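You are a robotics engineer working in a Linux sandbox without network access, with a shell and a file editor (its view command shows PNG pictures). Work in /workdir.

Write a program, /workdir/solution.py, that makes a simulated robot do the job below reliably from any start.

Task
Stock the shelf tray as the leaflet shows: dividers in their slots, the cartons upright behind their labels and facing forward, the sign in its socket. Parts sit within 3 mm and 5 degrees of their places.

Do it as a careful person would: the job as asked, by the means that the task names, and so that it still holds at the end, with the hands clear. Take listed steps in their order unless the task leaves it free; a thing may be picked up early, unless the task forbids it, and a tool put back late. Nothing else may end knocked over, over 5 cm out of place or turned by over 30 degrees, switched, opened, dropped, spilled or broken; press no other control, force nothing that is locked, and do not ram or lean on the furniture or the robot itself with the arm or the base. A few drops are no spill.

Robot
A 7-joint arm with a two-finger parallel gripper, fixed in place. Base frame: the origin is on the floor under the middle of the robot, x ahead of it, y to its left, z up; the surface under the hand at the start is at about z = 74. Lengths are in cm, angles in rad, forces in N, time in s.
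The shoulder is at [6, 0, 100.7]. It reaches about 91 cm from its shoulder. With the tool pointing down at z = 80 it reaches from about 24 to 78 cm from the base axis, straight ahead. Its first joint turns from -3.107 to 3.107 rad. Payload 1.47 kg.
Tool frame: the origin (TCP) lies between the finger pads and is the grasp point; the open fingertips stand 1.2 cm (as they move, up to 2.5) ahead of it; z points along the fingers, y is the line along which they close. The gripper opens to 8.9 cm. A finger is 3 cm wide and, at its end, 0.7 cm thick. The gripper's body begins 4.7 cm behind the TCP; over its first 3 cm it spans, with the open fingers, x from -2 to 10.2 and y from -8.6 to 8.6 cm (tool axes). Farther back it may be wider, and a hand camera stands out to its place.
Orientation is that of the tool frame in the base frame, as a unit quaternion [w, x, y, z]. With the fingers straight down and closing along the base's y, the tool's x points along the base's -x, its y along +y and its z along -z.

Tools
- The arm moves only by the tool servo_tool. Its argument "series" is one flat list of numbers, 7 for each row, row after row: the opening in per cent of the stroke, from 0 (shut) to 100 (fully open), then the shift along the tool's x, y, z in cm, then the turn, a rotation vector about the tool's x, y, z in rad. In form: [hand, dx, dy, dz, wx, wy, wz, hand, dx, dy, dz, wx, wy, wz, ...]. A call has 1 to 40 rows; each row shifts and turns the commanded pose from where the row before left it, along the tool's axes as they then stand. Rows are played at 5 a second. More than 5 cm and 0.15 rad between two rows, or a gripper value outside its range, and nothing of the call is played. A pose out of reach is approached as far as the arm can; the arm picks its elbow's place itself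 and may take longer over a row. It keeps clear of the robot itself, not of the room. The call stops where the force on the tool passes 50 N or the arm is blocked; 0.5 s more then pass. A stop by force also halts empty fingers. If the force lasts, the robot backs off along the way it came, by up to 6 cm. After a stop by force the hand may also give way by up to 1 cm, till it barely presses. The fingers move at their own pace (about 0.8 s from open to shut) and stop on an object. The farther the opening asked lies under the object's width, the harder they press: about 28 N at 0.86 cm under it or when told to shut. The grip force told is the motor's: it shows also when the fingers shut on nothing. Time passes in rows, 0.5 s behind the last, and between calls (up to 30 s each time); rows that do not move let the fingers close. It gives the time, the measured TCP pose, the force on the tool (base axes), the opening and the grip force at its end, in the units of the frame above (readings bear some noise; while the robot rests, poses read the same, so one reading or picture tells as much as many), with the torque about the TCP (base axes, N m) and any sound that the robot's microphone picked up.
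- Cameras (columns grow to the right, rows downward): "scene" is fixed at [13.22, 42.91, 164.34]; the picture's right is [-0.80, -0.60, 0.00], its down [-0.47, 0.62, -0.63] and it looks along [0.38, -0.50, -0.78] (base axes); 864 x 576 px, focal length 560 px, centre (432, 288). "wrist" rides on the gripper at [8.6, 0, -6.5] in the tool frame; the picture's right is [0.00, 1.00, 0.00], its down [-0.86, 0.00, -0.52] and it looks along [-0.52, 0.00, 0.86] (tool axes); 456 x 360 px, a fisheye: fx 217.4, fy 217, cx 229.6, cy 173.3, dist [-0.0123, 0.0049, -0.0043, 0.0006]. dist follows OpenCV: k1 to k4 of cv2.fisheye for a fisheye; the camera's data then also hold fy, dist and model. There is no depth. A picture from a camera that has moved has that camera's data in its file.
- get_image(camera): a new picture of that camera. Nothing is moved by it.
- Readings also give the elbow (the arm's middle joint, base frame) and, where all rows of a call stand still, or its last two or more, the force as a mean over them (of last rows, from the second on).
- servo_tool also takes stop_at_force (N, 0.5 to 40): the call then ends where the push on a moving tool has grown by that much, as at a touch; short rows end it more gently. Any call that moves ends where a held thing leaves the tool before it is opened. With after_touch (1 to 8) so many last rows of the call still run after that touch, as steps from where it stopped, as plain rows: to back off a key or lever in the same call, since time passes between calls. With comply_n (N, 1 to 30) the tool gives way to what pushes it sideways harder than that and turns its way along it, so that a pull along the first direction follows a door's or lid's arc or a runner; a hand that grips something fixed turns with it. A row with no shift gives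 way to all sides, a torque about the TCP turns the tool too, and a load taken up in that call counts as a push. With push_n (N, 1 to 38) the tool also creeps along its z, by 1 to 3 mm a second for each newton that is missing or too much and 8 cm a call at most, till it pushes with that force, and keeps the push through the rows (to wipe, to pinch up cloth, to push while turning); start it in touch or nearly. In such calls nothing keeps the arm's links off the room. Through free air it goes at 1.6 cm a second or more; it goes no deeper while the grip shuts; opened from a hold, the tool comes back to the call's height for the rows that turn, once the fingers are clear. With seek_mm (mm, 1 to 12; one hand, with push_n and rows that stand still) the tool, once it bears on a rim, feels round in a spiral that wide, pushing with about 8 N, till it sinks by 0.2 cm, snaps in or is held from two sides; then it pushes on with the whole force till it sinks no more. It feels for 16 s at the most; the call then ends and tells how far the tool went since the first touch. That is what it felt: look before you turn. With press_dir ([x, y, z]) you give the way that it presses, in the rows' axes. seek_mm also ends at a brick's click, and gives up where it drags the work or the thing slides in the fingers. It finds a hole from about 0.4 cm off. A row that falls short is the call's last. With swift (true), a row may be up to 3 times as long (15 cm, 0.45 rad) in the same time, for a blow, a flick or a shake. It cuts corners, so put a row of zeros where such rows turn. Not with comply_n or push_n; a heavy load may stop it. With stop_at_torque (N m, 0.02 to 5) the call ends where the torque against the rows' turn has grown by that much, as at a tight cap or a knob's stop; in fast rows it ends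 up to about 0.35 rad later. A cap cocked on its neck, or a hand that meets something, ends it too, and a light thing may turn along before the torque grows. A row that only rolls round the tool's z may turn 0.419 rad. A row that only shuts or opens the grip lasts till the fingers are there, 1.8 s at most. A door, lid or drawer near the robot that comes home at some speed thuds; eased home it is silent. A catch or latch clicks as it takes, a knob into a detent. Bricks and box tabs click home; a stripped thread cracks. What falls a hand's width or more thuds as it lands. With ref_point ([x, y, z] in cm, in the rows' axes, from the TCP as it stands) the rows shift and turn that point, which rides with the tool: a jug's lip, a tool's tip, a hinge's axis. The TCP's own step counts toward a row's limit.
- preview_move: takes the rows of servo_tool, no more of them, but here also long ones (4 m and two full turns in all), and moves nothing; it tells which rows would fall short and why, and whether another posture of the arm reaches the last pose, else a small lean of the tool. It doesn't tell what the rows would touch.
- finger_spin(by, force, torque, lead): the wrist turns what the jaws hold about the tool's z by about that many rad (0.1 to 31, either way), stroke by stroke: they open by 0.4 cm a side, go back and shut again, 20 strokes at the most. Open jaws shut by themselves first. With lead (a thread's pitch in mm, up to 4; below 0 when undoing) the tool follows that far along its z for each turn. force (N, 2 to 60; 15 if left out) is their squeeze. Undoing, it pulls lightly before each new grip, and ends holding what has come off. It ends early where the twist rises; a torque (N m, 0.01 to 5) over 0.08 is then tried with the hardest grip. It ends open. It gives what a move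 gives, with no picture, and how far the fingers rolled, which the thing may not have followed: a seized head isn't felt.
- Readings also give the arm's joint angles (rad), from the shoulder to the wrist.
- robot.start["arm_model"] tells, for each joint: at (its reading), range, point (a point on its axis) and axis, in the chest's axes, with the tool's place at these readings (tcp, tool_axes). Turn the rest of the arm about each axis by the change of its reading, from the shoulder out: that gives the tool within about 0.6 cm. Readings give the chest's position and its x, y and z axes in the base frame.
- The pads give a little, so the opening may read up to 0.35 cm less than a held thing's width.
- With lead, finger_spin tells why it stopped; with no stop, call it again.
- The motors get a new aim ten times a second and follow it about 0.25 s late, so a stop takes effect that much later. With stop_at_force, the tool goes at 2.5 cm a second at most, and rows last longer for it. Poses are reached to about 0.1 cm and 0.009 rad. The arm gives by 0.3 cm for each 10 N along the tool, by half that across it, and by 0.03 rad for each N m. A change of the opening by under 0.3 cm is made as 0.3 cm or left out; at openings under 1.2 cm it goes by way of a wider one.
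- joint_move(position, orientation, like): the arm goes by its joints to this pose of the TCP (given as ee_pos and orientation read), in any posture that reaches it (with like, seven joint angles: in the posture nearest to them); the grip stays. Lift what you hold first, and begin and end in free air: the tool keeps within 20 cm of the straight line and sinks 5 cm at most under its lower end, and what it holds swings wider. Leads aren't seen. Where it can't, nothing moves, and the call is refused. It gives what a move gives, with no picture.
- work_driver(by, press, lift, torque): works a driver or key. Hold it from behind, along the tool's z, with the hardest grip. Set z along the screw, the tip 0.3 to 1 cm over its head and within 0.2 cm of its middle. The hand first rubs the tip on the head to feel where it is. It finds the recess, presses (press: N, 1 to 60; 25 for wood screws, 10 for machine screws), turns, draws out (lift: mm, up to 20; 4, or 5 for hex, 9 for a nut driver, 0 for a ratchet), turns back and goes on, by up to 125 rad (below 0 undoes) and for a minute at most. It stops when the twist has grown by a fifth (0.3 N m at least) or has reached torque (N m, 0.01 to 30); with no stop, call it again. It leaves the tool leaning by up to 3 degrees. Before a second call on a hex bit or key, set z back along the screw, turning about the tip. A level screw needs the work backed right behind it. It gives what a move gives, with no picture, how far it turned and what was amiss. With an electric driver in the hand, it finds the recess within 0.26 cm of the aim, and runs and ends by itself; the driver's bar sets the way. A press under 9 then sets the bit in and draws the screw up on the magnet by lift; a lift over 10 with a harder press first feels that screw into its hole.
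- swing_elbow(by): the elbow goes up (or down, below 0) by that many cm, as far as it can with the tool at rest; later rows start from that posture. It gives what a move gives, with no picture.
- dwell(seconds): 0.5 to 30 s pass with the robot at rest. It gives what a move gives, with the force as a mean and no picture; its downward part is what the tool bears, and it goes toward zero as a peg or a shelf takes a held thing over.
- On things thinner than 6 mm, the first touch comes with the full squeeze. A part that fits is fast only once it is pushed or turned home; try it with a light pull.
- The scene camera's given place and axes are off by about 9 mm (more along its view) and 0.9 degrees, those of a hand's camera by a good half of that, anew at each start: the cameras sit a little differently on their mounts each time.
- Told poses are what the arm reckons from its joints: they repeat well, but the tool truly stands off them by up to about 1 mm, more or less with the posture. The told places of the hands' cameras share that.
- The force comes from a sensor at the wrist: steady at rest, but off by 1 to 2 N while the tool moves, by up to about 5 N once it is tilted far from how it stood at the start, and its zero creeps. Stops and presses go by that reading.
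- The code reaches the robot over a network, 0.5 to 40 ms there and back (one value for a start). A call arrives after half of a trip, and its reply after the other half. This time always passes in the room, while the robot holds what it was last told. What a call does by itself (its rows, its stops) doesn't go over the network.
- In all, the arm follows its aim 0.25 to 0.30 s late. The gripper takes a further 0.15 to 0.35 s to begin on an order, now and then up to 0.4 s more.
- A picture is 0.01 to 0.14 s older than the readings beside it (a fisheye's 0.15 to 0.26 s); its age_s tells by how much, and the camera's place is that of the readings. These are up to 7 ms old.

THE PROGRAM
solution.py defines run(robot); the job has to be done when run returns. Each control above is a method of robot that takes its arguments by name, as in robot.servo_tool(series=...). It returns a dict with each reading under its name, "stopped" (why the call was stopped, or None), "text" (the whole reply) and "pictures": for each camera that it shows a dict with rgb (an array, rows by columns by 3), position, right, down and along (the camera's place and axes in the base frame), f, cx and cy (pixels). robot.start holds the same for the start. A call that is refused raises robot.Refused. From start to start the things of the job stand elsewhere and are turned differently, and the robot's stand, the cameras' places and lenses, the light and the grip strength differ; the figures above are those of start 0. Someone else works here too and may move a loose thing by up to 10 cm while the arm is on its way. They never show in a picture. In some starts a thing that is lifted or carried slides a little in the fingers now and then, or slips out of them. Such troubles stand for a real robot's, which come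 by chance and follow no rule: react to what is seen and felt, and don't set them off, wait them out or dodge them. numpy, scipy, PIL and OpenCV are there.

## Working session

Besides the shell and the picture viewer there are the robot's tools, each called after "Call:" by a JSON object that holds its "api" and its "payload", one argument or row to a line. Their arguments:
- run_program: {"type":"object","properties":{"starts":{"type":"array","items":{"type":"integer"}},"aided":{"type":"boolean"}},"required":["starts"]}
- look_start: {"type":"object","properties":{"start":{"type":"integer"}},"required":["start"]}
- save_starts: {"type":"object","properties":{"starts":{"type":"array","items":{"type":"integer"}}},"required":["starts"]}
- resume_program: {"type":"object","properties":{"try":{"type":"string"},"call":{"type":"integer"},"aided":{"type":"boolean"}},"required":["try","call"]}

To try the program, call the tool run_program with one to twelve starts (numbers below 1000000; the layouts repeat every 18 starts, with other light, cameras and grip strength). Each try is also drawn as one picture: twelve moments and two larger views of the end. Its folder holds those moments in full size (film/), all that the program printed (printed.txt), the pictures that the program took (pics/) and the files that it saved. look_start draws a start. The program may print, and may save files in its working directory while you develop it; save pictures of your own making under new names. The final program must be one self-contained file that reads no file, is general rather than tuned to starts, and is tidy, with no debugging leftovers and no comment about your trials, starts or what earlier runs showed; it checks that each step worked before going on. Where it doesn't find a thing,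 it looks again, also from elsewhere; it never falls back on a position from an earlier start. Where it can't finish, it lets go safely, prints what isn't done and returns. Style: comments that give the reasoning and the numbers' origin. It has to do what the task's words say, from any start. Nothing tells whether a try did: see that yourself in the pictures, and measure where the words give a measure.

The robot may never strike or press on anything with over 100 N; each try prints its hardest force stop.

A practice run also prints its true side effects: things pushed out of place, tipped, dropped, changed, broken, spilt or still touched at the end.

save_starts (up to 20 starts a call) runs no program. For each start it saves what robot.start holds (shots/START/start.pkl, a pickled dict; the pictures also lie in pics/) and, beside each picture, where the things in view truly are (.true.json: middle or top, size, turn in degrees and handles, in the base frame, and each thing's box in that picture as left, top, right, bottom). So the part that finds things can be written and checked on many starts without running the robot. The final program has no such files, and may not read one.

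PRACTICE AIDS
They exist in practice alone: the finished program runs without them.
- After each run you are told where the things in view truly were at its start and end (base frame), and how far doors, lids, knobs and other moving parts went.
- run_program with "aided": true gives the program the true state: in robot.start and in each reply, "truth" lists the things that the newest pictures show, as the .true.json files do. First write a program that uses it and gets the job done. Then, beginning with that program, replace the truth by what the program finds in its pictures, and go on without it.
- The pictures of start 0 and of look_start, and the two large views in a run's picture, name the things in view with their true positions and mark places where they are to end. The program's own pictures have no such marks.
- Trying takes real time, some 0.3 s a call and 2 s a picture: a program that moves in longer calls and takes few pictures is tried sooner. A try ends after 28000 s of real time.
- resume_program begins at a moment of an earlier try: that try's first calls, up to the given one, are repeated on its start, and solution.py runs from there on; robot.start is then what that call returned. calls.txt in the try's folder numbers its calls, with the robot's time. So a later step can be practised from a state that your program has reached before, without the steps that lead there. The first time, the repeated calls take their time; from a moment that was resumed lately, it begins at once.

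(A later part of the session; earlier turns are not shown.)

```bash
cd /workdir && cat src/f_plan.py; cat dev/mkinject.py; ls runs/032_start307/pics | wc -l; ls runs/032_start307/pics | head -5
```

```text
# ---------------------------------------------------------------- planning

# In the thing's frame, T is the tool and `lever` leads from the pinch to the thing's middle.
# Backed off by `standoff`, the hand is well clear of the thing.
Grasp = namedtuple("Grasp", "T width lever standoff cost")
Move = namedtuple("Move", "cost thing grasp opening goal")
SLACKS = (1.1, 0.75, 0.5, 0.35, 0.22)  # room to leave beside each pad; two rows of cartons are only 1.75 apart
STEEPEST = 62 * DEG                    # lets a lying thing be turned upright in one grip


@functools.lru_cache(None)
def grasps(kind):
    """All ways to take a thing, with the pads 1.4 cm past the point of the pinch."""
    found = []
    for (frame, width, cost), yaw, tilt in itertools.product(kind.pinches, (0, np.pi), range(-180, 180, 12)):
        T = frame @ hand_pose(0, 0, 0, yaw, tilt * DEG) @ pose(z=1.4 - fingertip(width))
        hand = hand_boxes(width + 2 * SLACKS[-1])
        gaps = np.array([gap(carry_boxes(backed(T, d), hand), kind.boxes) for d in range(11)])
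        if gaps.min() > 0.2 and gaps[-1] > 2.4:
            found.append(Grasp(T, width, (kind.middle - frame)[:3, 3], max(6, (gaps > 2.4).argmax()), cost))
    return found


def room(T, opening, obstacles):
    """The hand's least clearance round T: empty, it comes and goes along its fingers; loaded, plumb."""
    poses = [raised(backed(T, d), h) for d in (0, 4, 8) for h in (0, 3, 6, 10)]
    return gap(swept(hand_boxes(opening), poses), obstacles, 1.0)


def widest(T, width, obstacles):
    """The opening that leaves the fingers as much room outside as inside, and that room."""
    slack, outside = max(((s, room(T, width + 2 * s, obstacles)) for s in SLACKS), key=min)
    return width + 2 * slack, min(slack, outside)


class Planner:
    """Chooses how to take a thing and where to put it, so that the hand touches nothing else."""

    def __init__(self, scene):
        self.scene, self.arm = scene, scene.arm
        self.failed = []  # tool poses of grasps that led to trouble; others are tried first

    def strain(self, T, grasp, obstacles):
        """A cost for the arm's postures at T, backed off from it and over it; endless if out of reach."""
        cost = 0.0
        for P in (T, backed(T, grasp.standoff + 1), raised(T, 14)):
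            angles = self.arm.posture(P, obstacles)
            if angles is None:
                return np.inf
            cost += 2 * max(0, 0.4 - angles[5])  # a straight wrist has to whirl round to lean sideways
        return cost

    def picks(self, thing, without):
        """The numbers of the grasps for which the hand has room; none while something lies on the thing."""
        obstacles = join(self.scene.boxes(thing, *without), GROUND)
        lifted = swept(thing.boxes, [pose(z=h) for h in (2, 5, 9)])
        if gap(lifted, boxes_of(self.scene.parts, thing, *without)) < -0.5:
            return []
        return [number for number, grasp in enumerate(grasps(thing.kind)) if lean(thing.T @ grasp.T) < STEEPEST
                and room(thing.T @ grasp.T, grasp.width + 2 * SLACKS[-1], obstacles) > 0.17]

    def best_move(self, thing, goals, without=(), picks=None):
        """The best way to bring a thing to one of the goals, or None. Parts in `without` count as gone."""
        obstacles = join(self.scene.boxes(thing, *without), GROUND)
        loose = boxes_of(self.scene.parts, thing, *without)
        goals = [G for G in goals if gap(carry_boxes(G, thing.kind.boxes), loose) > -0.05]
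        ways = grasps(thing.kind)

        def awkward(T, grasp):
            """Leaning costs, and so does a weight that hangs to the side of the pinch."""
            leaning = lean(T @ grasp.T)
            return 2 * leaning ** 2 + 0.25 * np.linalg.norm(T[:2, :3] @ grasp.lever) if leaning < STEEPEST else np.inf

        @functools.lru_cache(None)
        def picking(number):
            grasp = ways[number]
            pick = thing.T @ grasp.T
            opening, spare = widest(pick, grasp.width, obstacles)
            failures = sum(shift < 3 and turn < 0.5 for shift, turn in (apart(pick, T) for T in self.failed))
            return 3 * (1 - spare) + 2 * failures + self.strain(pick, grasp, obstacles), opening

        best = Move(np.inf, thing, None, None, None)
        options = [(ways[number].cost + awkward(thing.T, ways[number]) + awkward(goal, ways[number]), number, goal)
                   for number in picks or self.picks(thing, without) for goal in goals]
        for cost, number, goal in sorted(options, key=lambda option: option[0]):
            if cost >= best.cost:
                break
            grasp, (pick_cost, opening) = ways[number], picking(number)
            put = goal @ grasp.T
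            spare = room(put, grasp.width + 2 * SLACKS[-1], obstacles) if cost + pick_cost < best.cost else -1
            if spare > 0.05:
                cost += pick_cost + 2 * max(0, 0.6 - spare) + 6 * max(0, 0.3 - spare)
                # The camera sees best from the far side, and the wrist is then far from its limit.
                cost += 0.2 * (1 - np.cos(hand_yaw(put)))
                cost += 0.02 * apart(thing.T, goal)[1]  # other things being equal, nothing is turned needlessly
                cost += self.strain(put, grasp, obstacles) if cost < best.cost else 0
                if cost < best.cost:
                    best = Move(cost, thing, grasp, opening, goal)
        return best if best.grasp else None

    def free_spots(self, near, obstacles):
        """Roomy spots within easy reach. The table is known to span all places where things have stood."""
        (x0, y0), (x1, y1) = np.min(self.scene.feet, 0) + 5, np.max(self.scene.feet, 0) - 4
        spots = level_grid(x0, x1, y0, y1, TABLE, 2.5).reshape(-1, 3)
        post, ranked = box(0, 0.1, 0, 0.1, 0, 15), []
        for spot in (pose(*s) for s in spots):
            clear = gap(carry_boxes(spot, post), obstacles, 9)
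            if clear > 4.5 and 32 < self.arm.joints.bearing(spot)[1] < 62:
                ranked.append((0.04 * np.linalg.norm(spot[:2, 3] - near) - clear, spot))
        chosen = []
        for _, spot in sorted(ranked, key=lambda r: r[0]):
            if all(apart(spot, other)[0] > 6 for other in chosen):
                chosen.append(spot)
        return chosen[:8]

    def parkings(self, thing, stands, without=()):
        """Spot by spot, the poses in which a thing may be left."""
        unknown = [box(x - 8, x + 8, y - 8, y + 8, TABLE, TABLE + 11) for x, y in self.scene.last_seen[-1:]]
        obstacles = join(self.scene.boxes(thing, *without), *unknown)  # a missing part may be anywhere there
        for stand, spot in itertools.product(stands, self.free_spots(thing.xy, obstacles)):
            goals = [spot @ pose(yaw=turn * DEG) @ stand for turn in sorted(range(-180, 180, 30), key=abs)]
            yield [G for G in goals if gap(carry_boxes(G, thing.kind.boxes), obstacles) > 1.5]

    def park(self, thing, wanted, without=(), stand=0):
        """A move to a free spot, such that `wanted` holds of the thing standing there."""
        picks = self.picks(thing, without)
        for goals in self.parkings(thing, [thing.kind.stands[stand]], without) if picks else []:
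            while move := self.best_move(thing, goals, without, picks):
                if wanted(Thing(thing.kind, move.goal)):
                    return move
                goals = [G for G in goals if G is not move.goal]
        return None

    def set_up(self, thing, without=(), stands=None):
        """A move toward having a fallen thing upright: at once, or by way of its other stands."""
        for stand in range(stands or len(thing.kind.stands)):
            def wanted(parked, stand=stand):
                return stand == 0 or self.set_up(parked, [thing, *without], stand)

            if move := self.park(thing, wanted, without, stand):
                return move
        return None

    def fits(self, hold, goal):
        """Can the held thing be set down at the goal as it sits in the fingers?"""
        T, obstacles = goal @ inv(hold.T), join(self.scene.boxes(hold.thing), GROUND)
        return (lean(T) < STEEPEST and room(T, hold.grasp.width + 2 * SLACKS[-1], obstacles) > 0
                and self.strain(T, hold.grasp, obstacles) < np.inf)

    def refuge(self, hold, first):
        """Where to set down a held thing that can't be brought to its goal, or None."""
        goals = itertools.chain(first, *self.parkings(hold.thing, hold.thing.kind.stands))
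        return next((G for G in goals if self.fits(hold, G)), None)

    def toward(self, things, goals, without=()):
        """Bring one of the things to a goal, or else to a free spot where it can be taken anew."""
        moves = [m for m in (self.best_move(t, goals, without) for t in things if t.upright) if m]
        if moves:
            return min(moves, key=lambda m: m.cost)
        for thing in things:
            def wanted(parked, thing=thing):
                return self.best_move(parked, goals, [thing, *without])

            if move := self.park(thing, wanted, without) if thing.upright else self.set_up(thing, without):
                return move
        return None

    def clearing(self, possible, zone, keep, gone=()):
        """The parts round a zone that must be taken away, in this order, to make something possible.

        Gives None if that does not help. Parts that sit in their places are spared where they can be.
        """
        if possible(gone):
            return []
        distances = {t: gap(t.boxes, zone, 9) for t in self.scene.parts if t not in (*keep, *gone)}
        blockers, order = [t for t in distances if distances[t] < 9], []
        if not possible([*gone, *blockers]):
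            return None
        for spared in sorted(blockers, key=lambda t: (t.home is None, -distances[t])):
            if possible([*gone, *(t for t in blockers if t is not spared)]):
                blockers.remove(spared)
        for blocker in sorted(blockers, key=lambda t: -corners(t.boxes)[..., 2].max()):
            if blocker not in order:
                first = self.clearing(functools.partial(self.picks, blocker), blocker.boxes,
                                      [*keep, blocker], [*gone, *order])
                if first is None:
                    return None
                order += [*first, blocker]
        return order

    def aside(self, thing, zone):
        """A move that takes a thing out of the way of work in a zone."""
        far = thing.upright and self.park(thing, lambda parked: gap(parked.boxes, zone, 9) >= 9)
        return far or self.set_up(thing)
from t55 import *
S=[]
for run,n,xy in (('024_start137',737,(55.8,-19.26)),('024_start130',891,(59.8,-2.1)),('024_start143',950,(65.3,-7.1))):
    sc,i=scene_at(run,n+6); homes(sc)
    S.append(dict(xy=xy,mount=sc.mount.tolist(),feet=[np.min(sc.feet,0).tolist(),np.max(sc.feet,0).tolist()],things=[(t.kind.name,t.T.tolist(),t.home) for t in (sc.tray,sc.leaflet,*sc.parts)]))
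    print(len(sc.parts),[t.home for t in sc.parts])
open('inject.py','w').write('\n\n_STATES = '+repr(S)+'''
def _inj(r, job, robot):
    s = min(_STATES, key=lambda s: np.linalg.norm(np.subtract(s['xy'], robot.start['ee_pos'][:2]))); sc = job.scene
    K = {k.name: k for k in (TRAY, LEAFLET, *PARTS)}; th = []
    for n, T, h in s['things']:
        t = Thing(K[n], np.array(T)); t.home, t.faced = h, True; th.append(t)
    sc.tray, sc.leaflet, *sc.parts = th
    sc.mount, sc.feet, sc.last_seen, sc.calibrated, sc.surveys = np.array(s['mount']), [np.array(f) for f in s['feet']], [np.array(s['xy'])], True, 5
_wrap(Job, '__init__', after=_inj)
''')
872
000_scene.json
000_scene.png
000_wrist.json
000_wrist.png
005_wrist.json
```

Call:
{"api": "resume_program", "payload": {
  "try": "032_start307",
  "call": 173,
  "aided": true
}}

```text
start 307: the program ran to its end; ended at 2128 s after 876 calls; force stops 0; side effects: none; picture: runs/034_start307/film.png
truly, at the start (base frame, cm): shelf divider middle [35.6, 31.9, 77.0], turned -82.0 degrees; shelf divider middle [38.5, 36.1, 77.0], turned -91.0 degrees; shelf divider middle [37.1, 43.5, 77.0], turned -102.0 degrees; shelf divider middle [36.9, -9.9, 77.0], turned -99.0 degrees; shelf divider middle [35.5, -17.5, 77.0], turned -79.0 degrees; multivitamin carton middle [60.4, -12.4, 79.5], turned 47.0 degrees; multivitamin carton middle [51.0, 29.3, 79.5], turned -81.0 degrees; multivitamin carton middle [72.0, 43.4, 79.5], turned -95.0 degrees; ascorbic acid carton middle [53.2, 50.2, 79.7], turned -59.0 degrees; ascorbic acid carton middle [60.5, -22.4, 79.7], turned 9.0 degrees; ascorbic acid carton middle [51.4, -11.5, 79.7], turned -102.0 degrees; cough syrup carton middle [51.7, 40.4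, 79.3], turned 17.0 degrees; cough syrup carton middle [69.6, -25.8, 79.3], turned -82.0 degrees; cough syrup carton middle [60.4, -34.1, 79.3], turned -162.0 degrees; allergy syrup carton middle [67.0, 36.0, 79.3], turned -116.0 degrees; allergy syrup carton middle [51.8, -23.6, 79.3], turned 7.0 degrees
truly, at the end (base frame, cm): shelf divider middle [51.1, -2.8, 77.6], turned -90.0 degrees; shelf divider middle [51.1, 22.8, 77.6], turned 90.0 degrees; shelf divider middle [51.1, 10.0, 77.6], turned -90.0 degrees; shelf divider middle [51.1, 16.4, 77.6], turned -90.0 degrees; shelf divider middle [51.0, 3.6, 77.6], turned 90.0 degrees; multivitamin carton middle [45.9, 19.5, 80.1], turned -92.0 degrees; multivitamin carton middle [56.0, 19.7, 80.1], turned -90.0 degrees; multivitamin carton middle [50.9, 19.7, 80.1], turned -90.0 degrees; ascorbic acid carton middle [50.9, 13.2, 80.3], turned -90.0 degrees; ascorbic acid carton middle [45.9, 13.2, 80.3], turned -90.0 degrees; ascorbic acid carton middle [56.0, 13.2, 80.3], turned -90.0 degrees; cough syrup carton middle [46.1, 6.9, 79.9], turned -90.0 degrees; cough syrup carton middle [51.0, 6.8, 79.9], turned -91.0 degrees; cough syrup carton middle [55.9, 6.9, 79.9], turned -90.0 degrees; allergy syrup carton middle [50.9, 0.3, 79.9], turned -90.0 degrees; allergy syrup carton middle [46.0, 0.4, 79.9], turned -90.0 degrees
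the divider is not between the fingers
the arm stopped: stopped in row 6: the held thing left the tool; the commanded pose is now the measured one
the arm stopped: stopped in row 9: the held thing left the tool; the commanded pose is now the measured one
the arm stopped: stopped in row 7: the held thing left the tool; the commanded pose is now the measured one
```

```bash
cd /workdir && awk 'NR>=260 && NR<=900' runs/032_start307/calls.txt | awk '{printf "%s:%s:%s ", $1,int($2),substr($4,1,1)} END{print ""}' | fold -w 200; cat runs/032_start307/pics/005_wrist.json; cat dev/mont.py
```

```text
260:568:d 261:568:g 262:571:s 263:572:d 264:572:g 265:576:s 266:577:d 267:577:g 268:580:s 269:585:s 270:586:d 271:586:g 272:589:s 273:589:s 274:590:d 275:590:g 276:592:s 277:596:s 278:598:s 279:599:s 
280:600:s 281:609:s 282:611:s 283:613:s 284:614:d 285:614:g 286:616:s 287:617:d 288:617:g 289:619:s 290:620:d 291:620:g 292:623:s 293:624:d 294:624:g 295:626:s 296:627:d 297:627:g 298:629:s 299:630:d 
300:630:g 301:632:s 302:633:d 303:633:g 304:635:s 305:636:d 306:636:g 307:638:s 308:639:d 309:639:g 310:641:s 311:642:d 312:642:g 313:650:s 314:651:d 315:651:g 316:654:s 317:656:d 318:656:g 319:659:s 
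320:660:d 321:660:g 322:664:s 323:665:d 324:665:g 325:668:s 326:669:d 327:669:g 328:685:s 329:686:s 330:688:s 331:689:d 332:689:g 333:691:s 334:694:j 335:698:s 336:699:d 337:699:g 338:703:s 339:704:d 
340:704:g 341:708:s 342:709:d 343:709:g 344:733:s 345:737:s 346:738:d 347:738:g 348:742:s 349:743:d 350:743:g 351:747:s 352:748:d 353:748:g 354:751:s 355:752:d 356:752:g 357:756:s 358:757:d 359:757:g 
360:782:s 361:786:s 362:787:d 363:787:g 364:791:s 365:792:d 366:792:g 367:795:s 368:796:d 369:796:g 370:800:s 371:801:d 372:801:g 373:823:s 374:825:s 375:826:d 376:826:g 377:828:s 378:831:j 379:835:s 
380:836:d 381:836:g 382:840:s 383:841:d 384:841:g 385:844:s 386:845:d 387:845:g 388:868:s 389:873:s 390:874:d 391:874:g 392:877:s 393:878:d 394:878:g 395:882:s 396:883:d 397:883:g 398:886:s 399:888:d 
400:888:g 401:891:s 402:892:d 403:892:g 404:923:s 405:925:s 406:926:d 407:926:g 408:930:s 409:931:d 410:931:g 411:959:s 412:960:d 413:960:g 414:962:s 415:963:d 416:963:g 417:966:s 418:967:d 419:967:g 
420:969:s 421:970:d 422:970:g 423:972:s 424:973:d 425:973:g 426:975:s 427:976:d 428:976:g 429:978:s 430:979:d 431:979:g 432:981:s 433:982:d 434:982:g 435:985:s 436:986:d 437:986:g 438:988:s 439:989:d 
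440:989:g 441:996:s 442:997:d 443:997:g 444:1001:s 445:1002:d 446:1002:g 447:1006:s 448:1007:d 449:1007:g 450:1010:s 451:1011:d 452:1011:g 453:1015:s 454:1016:d 455:1016:g 456:1051:s 457:1056:s 458:10
58:s 459:1059:d 460:1059:g 461:1062:s 462:1063:d 463:1063:g 464:1067:s 465:1068:d 466:1068:g 467:1071:s 468:1072:d 469:1072:g 470:1076:s 471:1077:d 472:1077:g 473:1104:s 474:1108:s 475:1110:d 476:1110
:g 477:1113:s 478:1114:d 479:1114:g 480:1118:s 481:1119:d 482:1119:g 483:1122:s 484:1123:d 485:1123:g 486:1146:s 487:1147:s 488:1148:d 489:1148:g 490:1151:s 491:1152:d 492:1152:g 493:1155:s 494:1158:j
 495:1161:s 496:1162:d 497:1162:g 498:1166:s 499:1167:d 500:1167:g 501:1190:s 502:1195:s 503:1196:d 504:1196:g 505:1199:s 506:1200:d 507:1200:g 508:1204:s 509:1205:d 510:1205:g 511:1209:s 512:1210:d 5
13:1210:g 514:1213:s 515:1214:d 516:1214:g 517:1246:s 518:1248:s 519:1249:d 520:1249:g 521:1252:s 522:1253:d 523:1253:g 524:1271:s 525:1272:d 526:1272:g 527:1275:s 528:1276:d 529:1276:g 530:1307:s 531
:1308:d 532:1308:g 533:1310:s 534:1311:d 535:1311:g 536:1313:s 537:1314:d 538:1314:g 539:1317:s 540:1318:d 541:1318:g 542:1320:s 543:1321:d 544:1321:g 545:1323:s 546:1324:d 547:1324:g 548:1326:s 549:1
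327:d 550:1327:g 551:1329:s 552:1330:d 553:1330:g 554:1332:s 555:1333:d 556:1333:g 557:1335:s 558:1336:d 559:1336:g 560:1344:s 561:1345:d 562:1345:g 563:1348:s 564:1349:d 565:1349:g 566:1353:s 567:135
4:d 568:1354:g 569:1358:s 570:1359:d 571:1359:g 572:1362:s 573:1363:d 574:1363:g 575:1402:s 576:1407:s 577:1408:s 578:1409:d 579:1409:g 580:1413:s 581:1414:d 582:1414:g 583:1418:s 584:1419:d 585:1419:
g 586:1422:s 587:1423:d 588:1423:g 589:1427:s 590:1428:d 591:1428:g 592:1455:s 593:1460:s 594:1461:d 595:1461:g 596:1464:s 597:1465:d 598:1465:g 599:1469:s 600:1470:d 601:1470:g 602:1474:s 603:1475:d 
604:1475:g 605:1500:s 606:1501:s 607:1502:d 608:1502:g 609:1504:s 610:1508:j 611:1513:s 612:1514:d 613:1514:g 614:1517:s 615:1518:d 616:1518:g 617:1522:s 618:1523:d 619:1523:g 620:1547:s 621:1551:s 62
2:1552:d 623:1552:g 624:1556:s 625:1557:d 626:1557:g 627:1561:s 628:1562:d 629:1562:g 630:1565:s 631:1566:d 632:1566:g 633:1570:s 634:1571:d 635:1571:g 636:1605:s 637:1606:s 638:1607:d 639:1607:g 640:
1611:s 641:1612:d 642:1612:g 643:1646:s 644:1647:d 645:1647:g 646:1650:s 647:1651:d 648:1651:g 649:1653:s 650:1654:d 651:1654:g 652:1656:s 653:1657:d 654:1657:g 655:1660:s 656:1661:d 657:1661:g 658:16
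63:s 659:1664:d 660:1664:g 661:1666:s 662:1667:d 663:1667:g 664:1669:s 665:1670:d 666:1670:g 667:1672:s 668:1673:d 669:1673:g 670:1675:s 671:1676:d 672:1676:g 673:1683:s 674:1684:d 675:1684:g 676:1688
:s 677:1689:d 678:1689:g 679:1692:s 680:1693:d 681:1693:g 682:1697:s 683:1698:d 684:1698:g 685:1701:s 686:1702:d 687:1702:g 688:1738:s 689:1743:s 690:1745:s 691:1746:d 692:1746:g 693:1749:s 694:1750:d
 695:1750:g 696:1754:s 697:1755:d 698:1755:g 699:1758:s 700:1759:d 701:1759:g 702:1763:s 703:1764:s 704:1765:d 705:1765:g 706:1791:s 707:1795:s 708:1796:d 709:1796:g 710:1800:s 711:1801:d 712:1801:g 7
13:1804:s 714:1805:d 715:1805:g 716:1809:s 717:1810:d 718:1810:g 719:1834:s 720:1835:s 721:1836:d 722:1836:g 723:1839:s 724:1842:j 725:1847:s 726:1848:d 727:1848:g 728:1851:s 729:1852:d 730:1852:g 731
:1856:s 732:1857:d 733:1857:g 734:1880:s 735:1884:s 736:1885:d 737:1885:g 738:1889:s 739:1890:d 740:1890:g 741:1893:s 742:1894:d 743:1894:g 744:1898:s 745:1899:d 746:1899:g 747:1903:s 748:1904:d 749:1
904:g 750:1934:s 751:1936:s 752:1937:d 753:1937:g 754:1941:s 755:1942:d 756:1942:g 757:1959:s 758:1960:d 759:1960:g 760:1964:s 761:1965:d 762:1965:g 763:1992:s 764:1993:d 765:1993:g 766:1996:s 767:199
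7:d 768:1997:g 769:1999:s 770:2000:d 771:2000:g 772:2002:s 773:2004:d 774:2004:g 775:2006:s 776:2007:d 777:2007:g 778:2009:s 779:2010:d 780:2010:g 781:2012:s 782:2013:d 783:2013:g 784:2015:s 785:2016:
d 786:2016:g 787:2018:s 788:2019:d 789:2019:g 790:2021:s 791:2022:d 792:2022:g 793:2030:s 794:2031:d 795:2031:g 796:2035:s 797:2036:d 798:2036:g 799:2039:s 800:2040:d 801:2040:g 802:2044:s 803:2045:d 
804:2045:g 805:2048:s 806:2049:d 807:2049:g 808:2081:s 809:2085:s 810:2087:s 811:2088:d 812:2088:g 813:2092:s 814:2093:d 815:2093:g 816:2096:s 817:2097:d 818:2097:g 819:2101:s 820:2102:d 821:2102:g 82
2:2105:s 823:2106:d 824:2106:g 825:2134:s 826:2138:s 827:2139:d 828:2139:g 829:2143:s 830:2144:d 831:2144:g 832:2147:s 833:2148:d 834:2148:g 835:2152:s 836:2153:d 837:2153:g 838:2178:s 839:2179:s 840:
2180:d 841:2180:g 842:2184:s 843:2185:d 844:2185:g 845:2187:s 846:2190:j 847:2194:s 848:2195:d 849:2195:g 850:2199:s 851:2200:d 852:2200:g 853:2223:s 854:2228:s 855:2229:d 856:2229:g 857:2232:s 858:22
33:d 859:2233:g 860:2237:s 861:2238:d 862:2238:g 863:2242:s 864:2243:d 865:2243:g 866:2246:s 867:2247:d 868:2247:g 869:2279:s 870:2281:s 871:2282:d 872:2282:g 873:2286:s 874:2287:d 875:2287:g 876:2304
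:s 877:2305:d 878:2305:g 879:2308:s 880:2309:d 881:2309:g 882:2337:s 883:2338:d 884:2338:g 885:2341:s 886:2342:d 887:2342:g 888:2344:s 889:2345:d 890:2345:g 891:2347:s 892:2348:d 893:2348:g 894:2351:s
 895:2352:d 896:2352:g 897:2354:s 898:2355:d 899:2355:g 900:2357:s 
{"position": [48.76, -41.33, 113.22], "right": [-0.6939, -0.72, 0.0019], "down": [-0.7186, 0.6924, -0.0649], "along": [0.0455, -0.0464, -0.9979], "f": 217.4, "cx": 229.6, "cy": 173.3, "fy": 217.0, "dist": [-0.0123, 0.0049, -0.0043, 0.0006], "model": "fisheye", "age_s": 0.212}import sys,cv2,numpy as np
def mont(ims,cols,scale=1.0,labels=None):
    ims=[cv2.resize(i,None,fx=scale,fy=scale,interpolation=cv2.INTER_CUBIC if scale>1 else cv2.INTER_AREA) if scale!=1 else i for i in ims]
    h=max(i.shape[0] for i in ims); w=max(i.shape[1] for i in ims)
    rows=(len(ims)+cols-1)//cols
    M=np.zeros((rows*h,cols*w,3),np.uint8)
    for k,i in enumerate(ims):
        if i.ndim==2: i=np.dstack([i]*3)
        M[k//cols*h:k//cols*h+i.shape[0],k%cols*w:k%cols*w+i.shape[1]]=i
        if labels is not None: cv2.putText(M,str(labels[k]),(k%cols*w+3,k//cols*h+14),0,0.5,(255,255,0),1)
    return M
def save(fn,rgb): cv2.imwrite(fn,np.clip(rgb,0,255).astype(np.uint8)[...,::-1])
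```

```bash
cd /workdir && cat lg.sh; grep -E "MOVE|TROUBLE|LOST|SURVEY|admit|placed|^ [a-z]{3}" runs/034_start307/log.txt | cut -c1-260 | head -60
```

```text
#!/bin/bash
# lg.sh run from to [pattern to drop]
awk -v a=$2 -v b=$3 -F'[][ ]' '$2+0>=a && $2+0<=b' /workdir/runs/$1/log.txt | grep -v -E "${4:-XXXX}" | sed -e 's/ cpu=[0-9]*//' -e 's/ q \[.*\] / /' | cut -c1-${5:-150}
[45 t=444 cpu=27]   admit True div 0.94(51.08,-2.65,74.60 y0.1 l0.0)* asc 0.94(51.44,-11.35,74.00 y-11.5 l0.0)* div 0.94(51.07,-2.65,74.60 y0.1 l0.0) cou 0.94(51.58,40.52,74.00 y107.5 l0.0)* all 0.94(51.75,-23.49,74.00 y96.6 l0.0)*
[45 t=444 cpu=31]   admit False div 0.40(51.18,23.18,74.60 y4.2 l0.0) div 0.29(46.80,31.99,74.00 y-72.0 l0.0) div 0.23(43.23,27.37,74.00 y-64.1 l0.0) div 0.23(22.02,-61.63,74.00 y36.6 l0.0) div 0.19(41.62,32.53,74.00 y-72.7 l0.0)
[62 t=503 cpu=35]   admit False div 0.40(51.18,23.18,74.60 y4.2 l0.0) div 0.27(46.47,30.71,74.00 y-73.7 l0.0) div 0.25(42.65,29.27,74.00 y-72.9 l0.0) div 0.23(22.02,-61.63,74.00 y36.6 l0.0) div 0.20(43.33,27.52,74.00 y-63.1 l0.0)
[62 t=503 cpu=48]   admit False div 0.55(50.34,14.75,75.44 y178.3 l72.3) div 0.50(48.29,14.55,74.84 y177.7 l81.2) div 0.49(50.25,8.02,76.11 y179.6 l89.6) div 0.46(49.54,1.55,74.93 y-0.5 l81.6) div 0.46(50.92,-4.58,75.09 y-0.3 l86.0)
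[75 t=548 cpu=53]   admit False div 0.40(51.18,23.18,74.60 y4.2 l0.0) div 0.27(46.47,30.71,74.00 y-73.7 l0.0) div 0.25(42.65,29.27,74.00 y-72.9 l0.0) div 0.25(22.11,-61.57,74.00 y36.6 l0.0) div 0.20(43.33,27.52,74.00 y-63.1 l0.0)
[75 t=548 cpu=66]   admit False div 0.41(27.24,-11.18,82.28 y163.3 l84.7) div 0.40(63.32,-18.78,86.40 y98.1 l87.0) div 0.39(26.96,-17.09,81.28 y-19.9 l83.6) div 0.38(63.44,-18.81,85.05 y-82.0 l88.1) div 0.34(25.73,-12.46,82.29 y-42.8 l81.8)
[90 t=595 cpu=70]   admit False div 0.37(50.83,22.97,74.60 y-0.2 l0.0) div 0.25(22.11,-61.57,74.00 y36.6 l0.0) div 0.20(42.53,31.15,74.00 y-71.5 l0.0) div 0.16(91.61,-13.10,74.00 y2.4 l0.0) div 0.00(91.20,15.00,74.00 y64.6 l0.0)
[90 t=595 cpu=86] SURVEY tray (50.94,10.09,74.00 y0.1 l0.0) mount [-0.1   0.12 -0.64] [-0.08 -0.18 -0.29] missing [] 
 div[0.1  0.04] div[ 0.08 -0.04] div[ 0.07 -0.02] div[-0.03 -0.03] mul(60.36,-12.29,74.00 y137.8 l0.0) sig(42.26,-26.51,74.00 y45.0 l0.0) cou(69.58,-25.66,74.00 y8.3 l0.0) asc(60.48,-22.28,74.00 y99.0 l0.0) asc(51.44,-11.34,74.00 y-11.6 l0.0) cou(51.60,40.52,7
[90 t=595 cpu=114] MOVE multivitamin carton (50.99,29.36,74.00 y9.3 l0.0) -> PARK(64.29,20.60,74.00 y0.0 l0.0) cost 0.00 open 6.7 grasp (0.00,0.00,10.23 y0.0 l0.0)
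[131 t=696 cpu=114]   placed (None, array([0.1 , 0.07]))
[131 t=696 cpu=115] MOVE divider (47.40,31.98,75.94 y-72.5 l84.7) -> PARK(42.79,30.51,82.20 y-120.0 l90.0) cost 2.57 open 8.2 grasp (0.51,2.16,3.00 y132.0 l90.0)
[135 t=704 cpu=116] MOVE divider (47.81,32.10,75.94 y-70.4 l84.7) -> PARK(42.79,30.51,82.20 y-120.0 l90.0) cost 2.57 open 8.2 grasp (0.51,2.16,3.00 y132.0 l90.0)
[142 t=715 cpu=117] LOST divider (47.82,32.09,75.94 y-70.2 l84.8)
[144 t=718 cpu=117] TROUBLE the divider is not between the fingers ['0.98']
[192 t=787 cpu=125]   admit False div 0.40(50.47,22.32,74.60 y4.8 l0.0) div 0.35(79.70,-16.11,74.00 y-18.7 l0.0) div 0.23(21.82,-60.97,74.00 y38.5 l0.0) div 0.21(47.54,28.85,74.00 y-73.9 l0.0) div 0.21(94.49,-19.83,74.00 y-16.8 l0.0)
[205 t=818 cpu=129]   admit False div 0.39(50.86,22.95,74.60 y-0.4 l0.0) div 0.35(79.70,-16.11,74.00 y-18.7 l0.0) div 0.25(46.47,31.78,74.00 y-68.9 l0.0) div 0.23(21.82,-60.97,74.00 y38.5 l0.0) div 0.21(94.49,-19.83,74.00 y-16.8 l0.0)
[205 t=818 cpu=139]   admit False div 0.87(47.48,32.00,74.60 y-72.3 l90.0) div 0.87(47.48,32.00,74.60 y-72.3 l90.0) div 0.87(47.48,32.00,74.60 y-72.3 l90.0) div 0.87(47.48,32.00,74.60 y-72.3 l90.0) div 0.87(47.48,32.00,74.60 y-72.3 l90.0)
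[222 t=866 cpu=143]   admit False div 0.39(50.86,22.95,74.60 y-0.4 l0.0) div 0.35(79.70,-16.11,74.00 y-18.7 l0.0) div 0.25(46.47,31.78,74.00 y-68.9 l0.0) div 0.24(21.80,-60.99,74.00 y38.5 l0.0) div 0.21(94.49,-19.83,74.00 y-16.8 l0.0)
[222 t=866 cpu=153]   admit False div 0.53(51.00,8.10,76.08 y178.8 l88.6) div 0.53(51.13,8.09,76.30 y178.7 l89.1) div 0.53(51.46,1.95,75.02 y-0.1 l88.9) div 0.50(50.28,7.97,75.57 y-179.8 l89.2) div 0.49(50.13,2.01,75.37 y-0.1 l89.8)
[235 t=909 cpu=158]   admit False div 0.39(50.86,22.95,74.60 y-0.4 l0.0) div 0.36(21.34,-61.45,74.00 y38.2 l0.0) div 0.36(78.71,-15.58,74.00 y-13.6 l0.0) div 0.25(46.47,31.78,74.00 y-68.9 l0.0) div 0.21(94.49,-19.83,74.00 y-16.8 l0.0)
[235 t=909 cpu=170]   admit False div 0.36(27.23,-18.16,82.02 y155.4 l81.9) div 0.34(28.32,-48.10,82.13 y-133.6 l72.8) div 0.32(27.78,-17.41,81.74 y152.8 l71.2) div 0.31(28.35,-12.87,81.85 y132.4 l67.3) div 0.30(27.14,-18.27,79.47 y-48.3 l66.5)
[250 t=954 cpu=175]   admit False div 0.40(50.80,22.97,74.60 y-0.4 l0.0) div 0.36(21.34,-61.45,74.00 y38.2 l0.0) div 0.36(78.71,-15.58,74.00 y-13.6 l0.0) div 0.21(94.49,-19.83,74.00 y-16.8 l0.0) div 0.15(44.98,32.06,74.00 y-67.2 l0.0)
[250 t=954 cpu=186]   admit True div 0.90(47.49,32.01,74.60 y-72.2 l90.0) div 0.90(47.49,32.01,74.60 y-72.2 l90.0) div 0.90(47.49,32.01,74.60 y-72.2 l90.0) div 0.89(47.49,32.01,74.60 y-72.2 l90.0) div 0.89(47.49,32.01,74.60 y-72.2 l90.0)
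[250 t=954 cpu=186] SURVEY tray (50.94,10.09,74.00 y0.1 l0.0) mount [-0.1   0.12 -0.64] [-0.08 -0.18 -0.29] missing [] 
 div[0.1  0.04] div[ 0.08 -0.04] div[ 0.07 -0.02] div[-0.03 -0.03] mul(60.36,-12.31,74.00 y137.8 l0.0) sig(42.28,-26.52,74.00 y44.7 l0.0) cou(69.60,-25.64,74.00 y8.4 l0.0) asc(60.53,-22.27,74.00 y98.8 l0.0) asc(51.44,-11.38,74.00 y-11.8 l0.0) cou(51.57,40.55,7
[250 t=954 cpu=189] MOVE divider (47.49,32.02,75.02 y-72.3 l88.6) -> PARK(42.79,30.51,82.20 y-120.0 l90.0) cost 5.19 open 8.2 grasp (0.51,2.16,3.00 y132.0 l90.0)
[287 t=1041 cpu=190]   placed (None, array([ 0. , -0.5]))
[287 t=1041 cpu=191] MOVE divider (42.36,30.76,82.20 y-120.5 l90.0) -> PARK(44.29,33.10,74.00 y-180.0 l0.0) cost 4.35 open 3.4 grasp (5.95,-0.00,4.85 y-180.0 l60.0)
[320 t=1109 cpu=192]   placed (None, array([-0.03, -0.07]))
[320 t=1109 cpu=193] MOVE divider (44.32,33.17,74.00 y-179.9 l0.0) -> (-0.00,12.80,0.60 y180.0 l0.0) cost 0.00 open 3.4 grasp (-0.00,-0.00,5.39 y180.0 l0.0)
[340 t=1148 cpu=194]   placed (0, array([-0.18,  0.  ]))
[340 t=1148 cpu=198] MOVE multivitamin carton (64.36,20.69,74.00 y0.1 l0.0) -> (5.00,9.60,0.60 y-0.0 l0.0) cost 0.00 open 6.7 grasp (0.00,0.00,10.23 y0.0 l0.0)
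[358 t=1184 cpu=198]   placed (0, array([-0.02,  0.04]))
[358 t=1184 cpu=201] MOVE multivitamin carton (60.36,-12.31,74.00 y137.8 l0.0) -> (-5.00,9.60,0.60 y-0.0 l0.0) cost 0.05 open 6.7 grasp (0.00,0.00,10.23 y0.0 l0.0)
[367 t=1206 cpu=202] TROUBLE the arm stopped: stopped in row 6: the held thing left the tool; the commanded pose is now the measured one ['0.95']
[367 t=1206 cpu=202] LOST multivitamin carton (60.23,-12.35,82.15 y137.3 l0.0)
[414 t=1276 cpu=210]   admit True mul 0.94(60.32,-12.61,74.00 y137.3 l0.0)* mul 0.39(51.64,19.34,74.60 y4.2 l0.0) mul 0.35(45.77,19.75,74.60 y-3.9 l0.0) mul 0.15(61.28,71.66,74.00 y89.2 l0.0) mul 0.10(67.10,71.56,74.00 y84.1 l0.0)
[414 t=1276 cpu=210] SURVEY tray (50.94,10.09,74.00 y0.1 l0.0) mount [-0.1   0.12 -0.64] [-0.08 -0.18 -0.29] missing [] 
 div[0.1  0.04] div[ 0.08 -0.04] div[ 0.07 -0.02] div[-0.03 -0.03] sig(42.28,-26.51,74.00 y45.1 l0.0) cou(69.59,-25.64,74.00 y8.6 l0.0) asc(60.53,-22.27,74.00 y98.8 l0.0) asc(51.46,-11.33,74.00 y-11.0 l0.0) cou(51.56,40.56,74.00 y107.4 l0.0) all(51.77,-23.51,7
[414 t=1276 cpu=213] MOVE multivitamin carton (60.32,-12.61,74.00 y137.3 l0.0) -> (-5.00,9.60,0.60 y-0.0 l0.0) cost 0.05 open 6.7 grasp (0.00,0.00,10.23 y0.0 l0.0)
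[422 t=1301 cpu=213] TROUBLE the arm stopped: stopped in row 9: the held thing left the tool; the commanded pose is now the measured one ['0.95']
[422 t=1301 cpu=213] LOST multivitamin carton (60.34,-12.65,88.63 y137.0 l0.2)
[470 t=1371 cpu=221]   admit True mul 0.84(60.21,-12.37,74.00 y137.3 l0.0)* mul 0.46(51.62,19.32,74.60 y4.1 l0.0) mul 0.34(45.86,19.76,74.60 y-5.9 l0.0) mul 0.32(67.98,43.83,74.00 y-5.1 l0.0) mul 0.16(35.09,75.15,74.00 y8.7 l0.0)
[470 t=1371 cpu=221] SURVEY tray (50.94,10.09,74.00 y0.1 l0.0) mount [-0.1   0.12 -0.64] [-0.08 -0.18 -0.29] missing [] 
 div[0.1  0.04] div[ 0.08 -0.04] div[ 0.07 -0.02] div[-0.03 -0.03] sig(42.28,-26.50,74.00 y45.0 l0.0) cou(69.59,-25.63,74.00 y8.4 l0.0) asc(60.53,-22.26,74.00 y98.8 l0.0) asc(51.43,-11.35,74.00 y-11.7 l0.0) cou(51.55,40.55,74.00 y107.7 l0.0) all(51.76,-23.48,7
[470 t=1371 cpu=225] MOVE multivitamin carton (60.21,-12.37,74.00 y137.3 l0.0) -> (-5.00,9.60,0.60 y-0.0 l0.0) cost 0.05 open 6.7 grasp (0.00,0.00,10.23 y0.0 l0.0)
[508 t=1445 cpu=225]   placed (1, array([ 0.01, -0.04]))
[508 t=1445 cpu=229] MOVE multivitamin carton (71.90,43.59,74.00 y-4.4 l0.0) -> (0.00,9.60,0.60 y-0.0 l0.0) cost 4.37 open 6.0 grasp (-0.55,0.00,10.05 y0.0 l36.0)
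[528 t=1492 cpu=230]   placed (2, array([-0.07,  0.06]))
[528 t=1492 cpu=233] MOVE ascorbic acid carton (51.43,-11.35,74.00 y-11.7 l0.0) -> (5.00,3.20,0.60 y-0.0 l0.0) cost 0.00 open 6.6 grasp (0.00,0.00,10.64 y0.0 l0.0)
[548 t=1532 cpu=234]   placed (0, array([-0.04, -0.03]))
[548 t=1532 cpu=235] MOVE ascorbic acid carton (60.53,-22.26,74.00 y98.8 l0.0) -> (-5.00,3.20,0.60 y-0.0 l0.0) cost 0.23 open 6.6 grasp (0.00,-0.00,10.64 y-90.0 l0.0)
[567 t=1571 cpu=236]   placed (1, array([-0.06,  0.02]))
[567 t=1571 cpu=237] MOVE ascorbic acid carton (53.01,50.30,74.00 y31.4 l0.0) -> (0.00,3.20,0.60 y-0.0 l0.0) cost 0.21 open 6.6 grasp (-0.20,0.00,10.62 y0.0 l12.0)
[588 t=1612 cpu=237]   placed (2, array([-0.03,  0.03]))
[588 t=1612 cpu=241] MOVE cough syrup carton (60.40,-33.90,74.00 y-72.1 l0.0) -> (4.93,-3.20,0.60 y-0.0 l0.0) cost 0.22 open 6.9 grasp (0.00,-0.00,9.91 y-90.0 l0.0)
[609 t=1659 cpu=241]   placed (0, array([0.02, 0.1 ]))
[609 t=1659 cpu=243] MOVE cough syrup carton (51.55,40.55,74.00 y107.7 l0.0) -> (-4.93,-3.20,0.60 y-0.0 l0.0) cost 0.24 open 6.9 grasp (0.00,-0.00,9.91 y-90.0 l0.0)
[631 t=1702 cpu=243]   placed (1, array([0.04, 0.06]))
```

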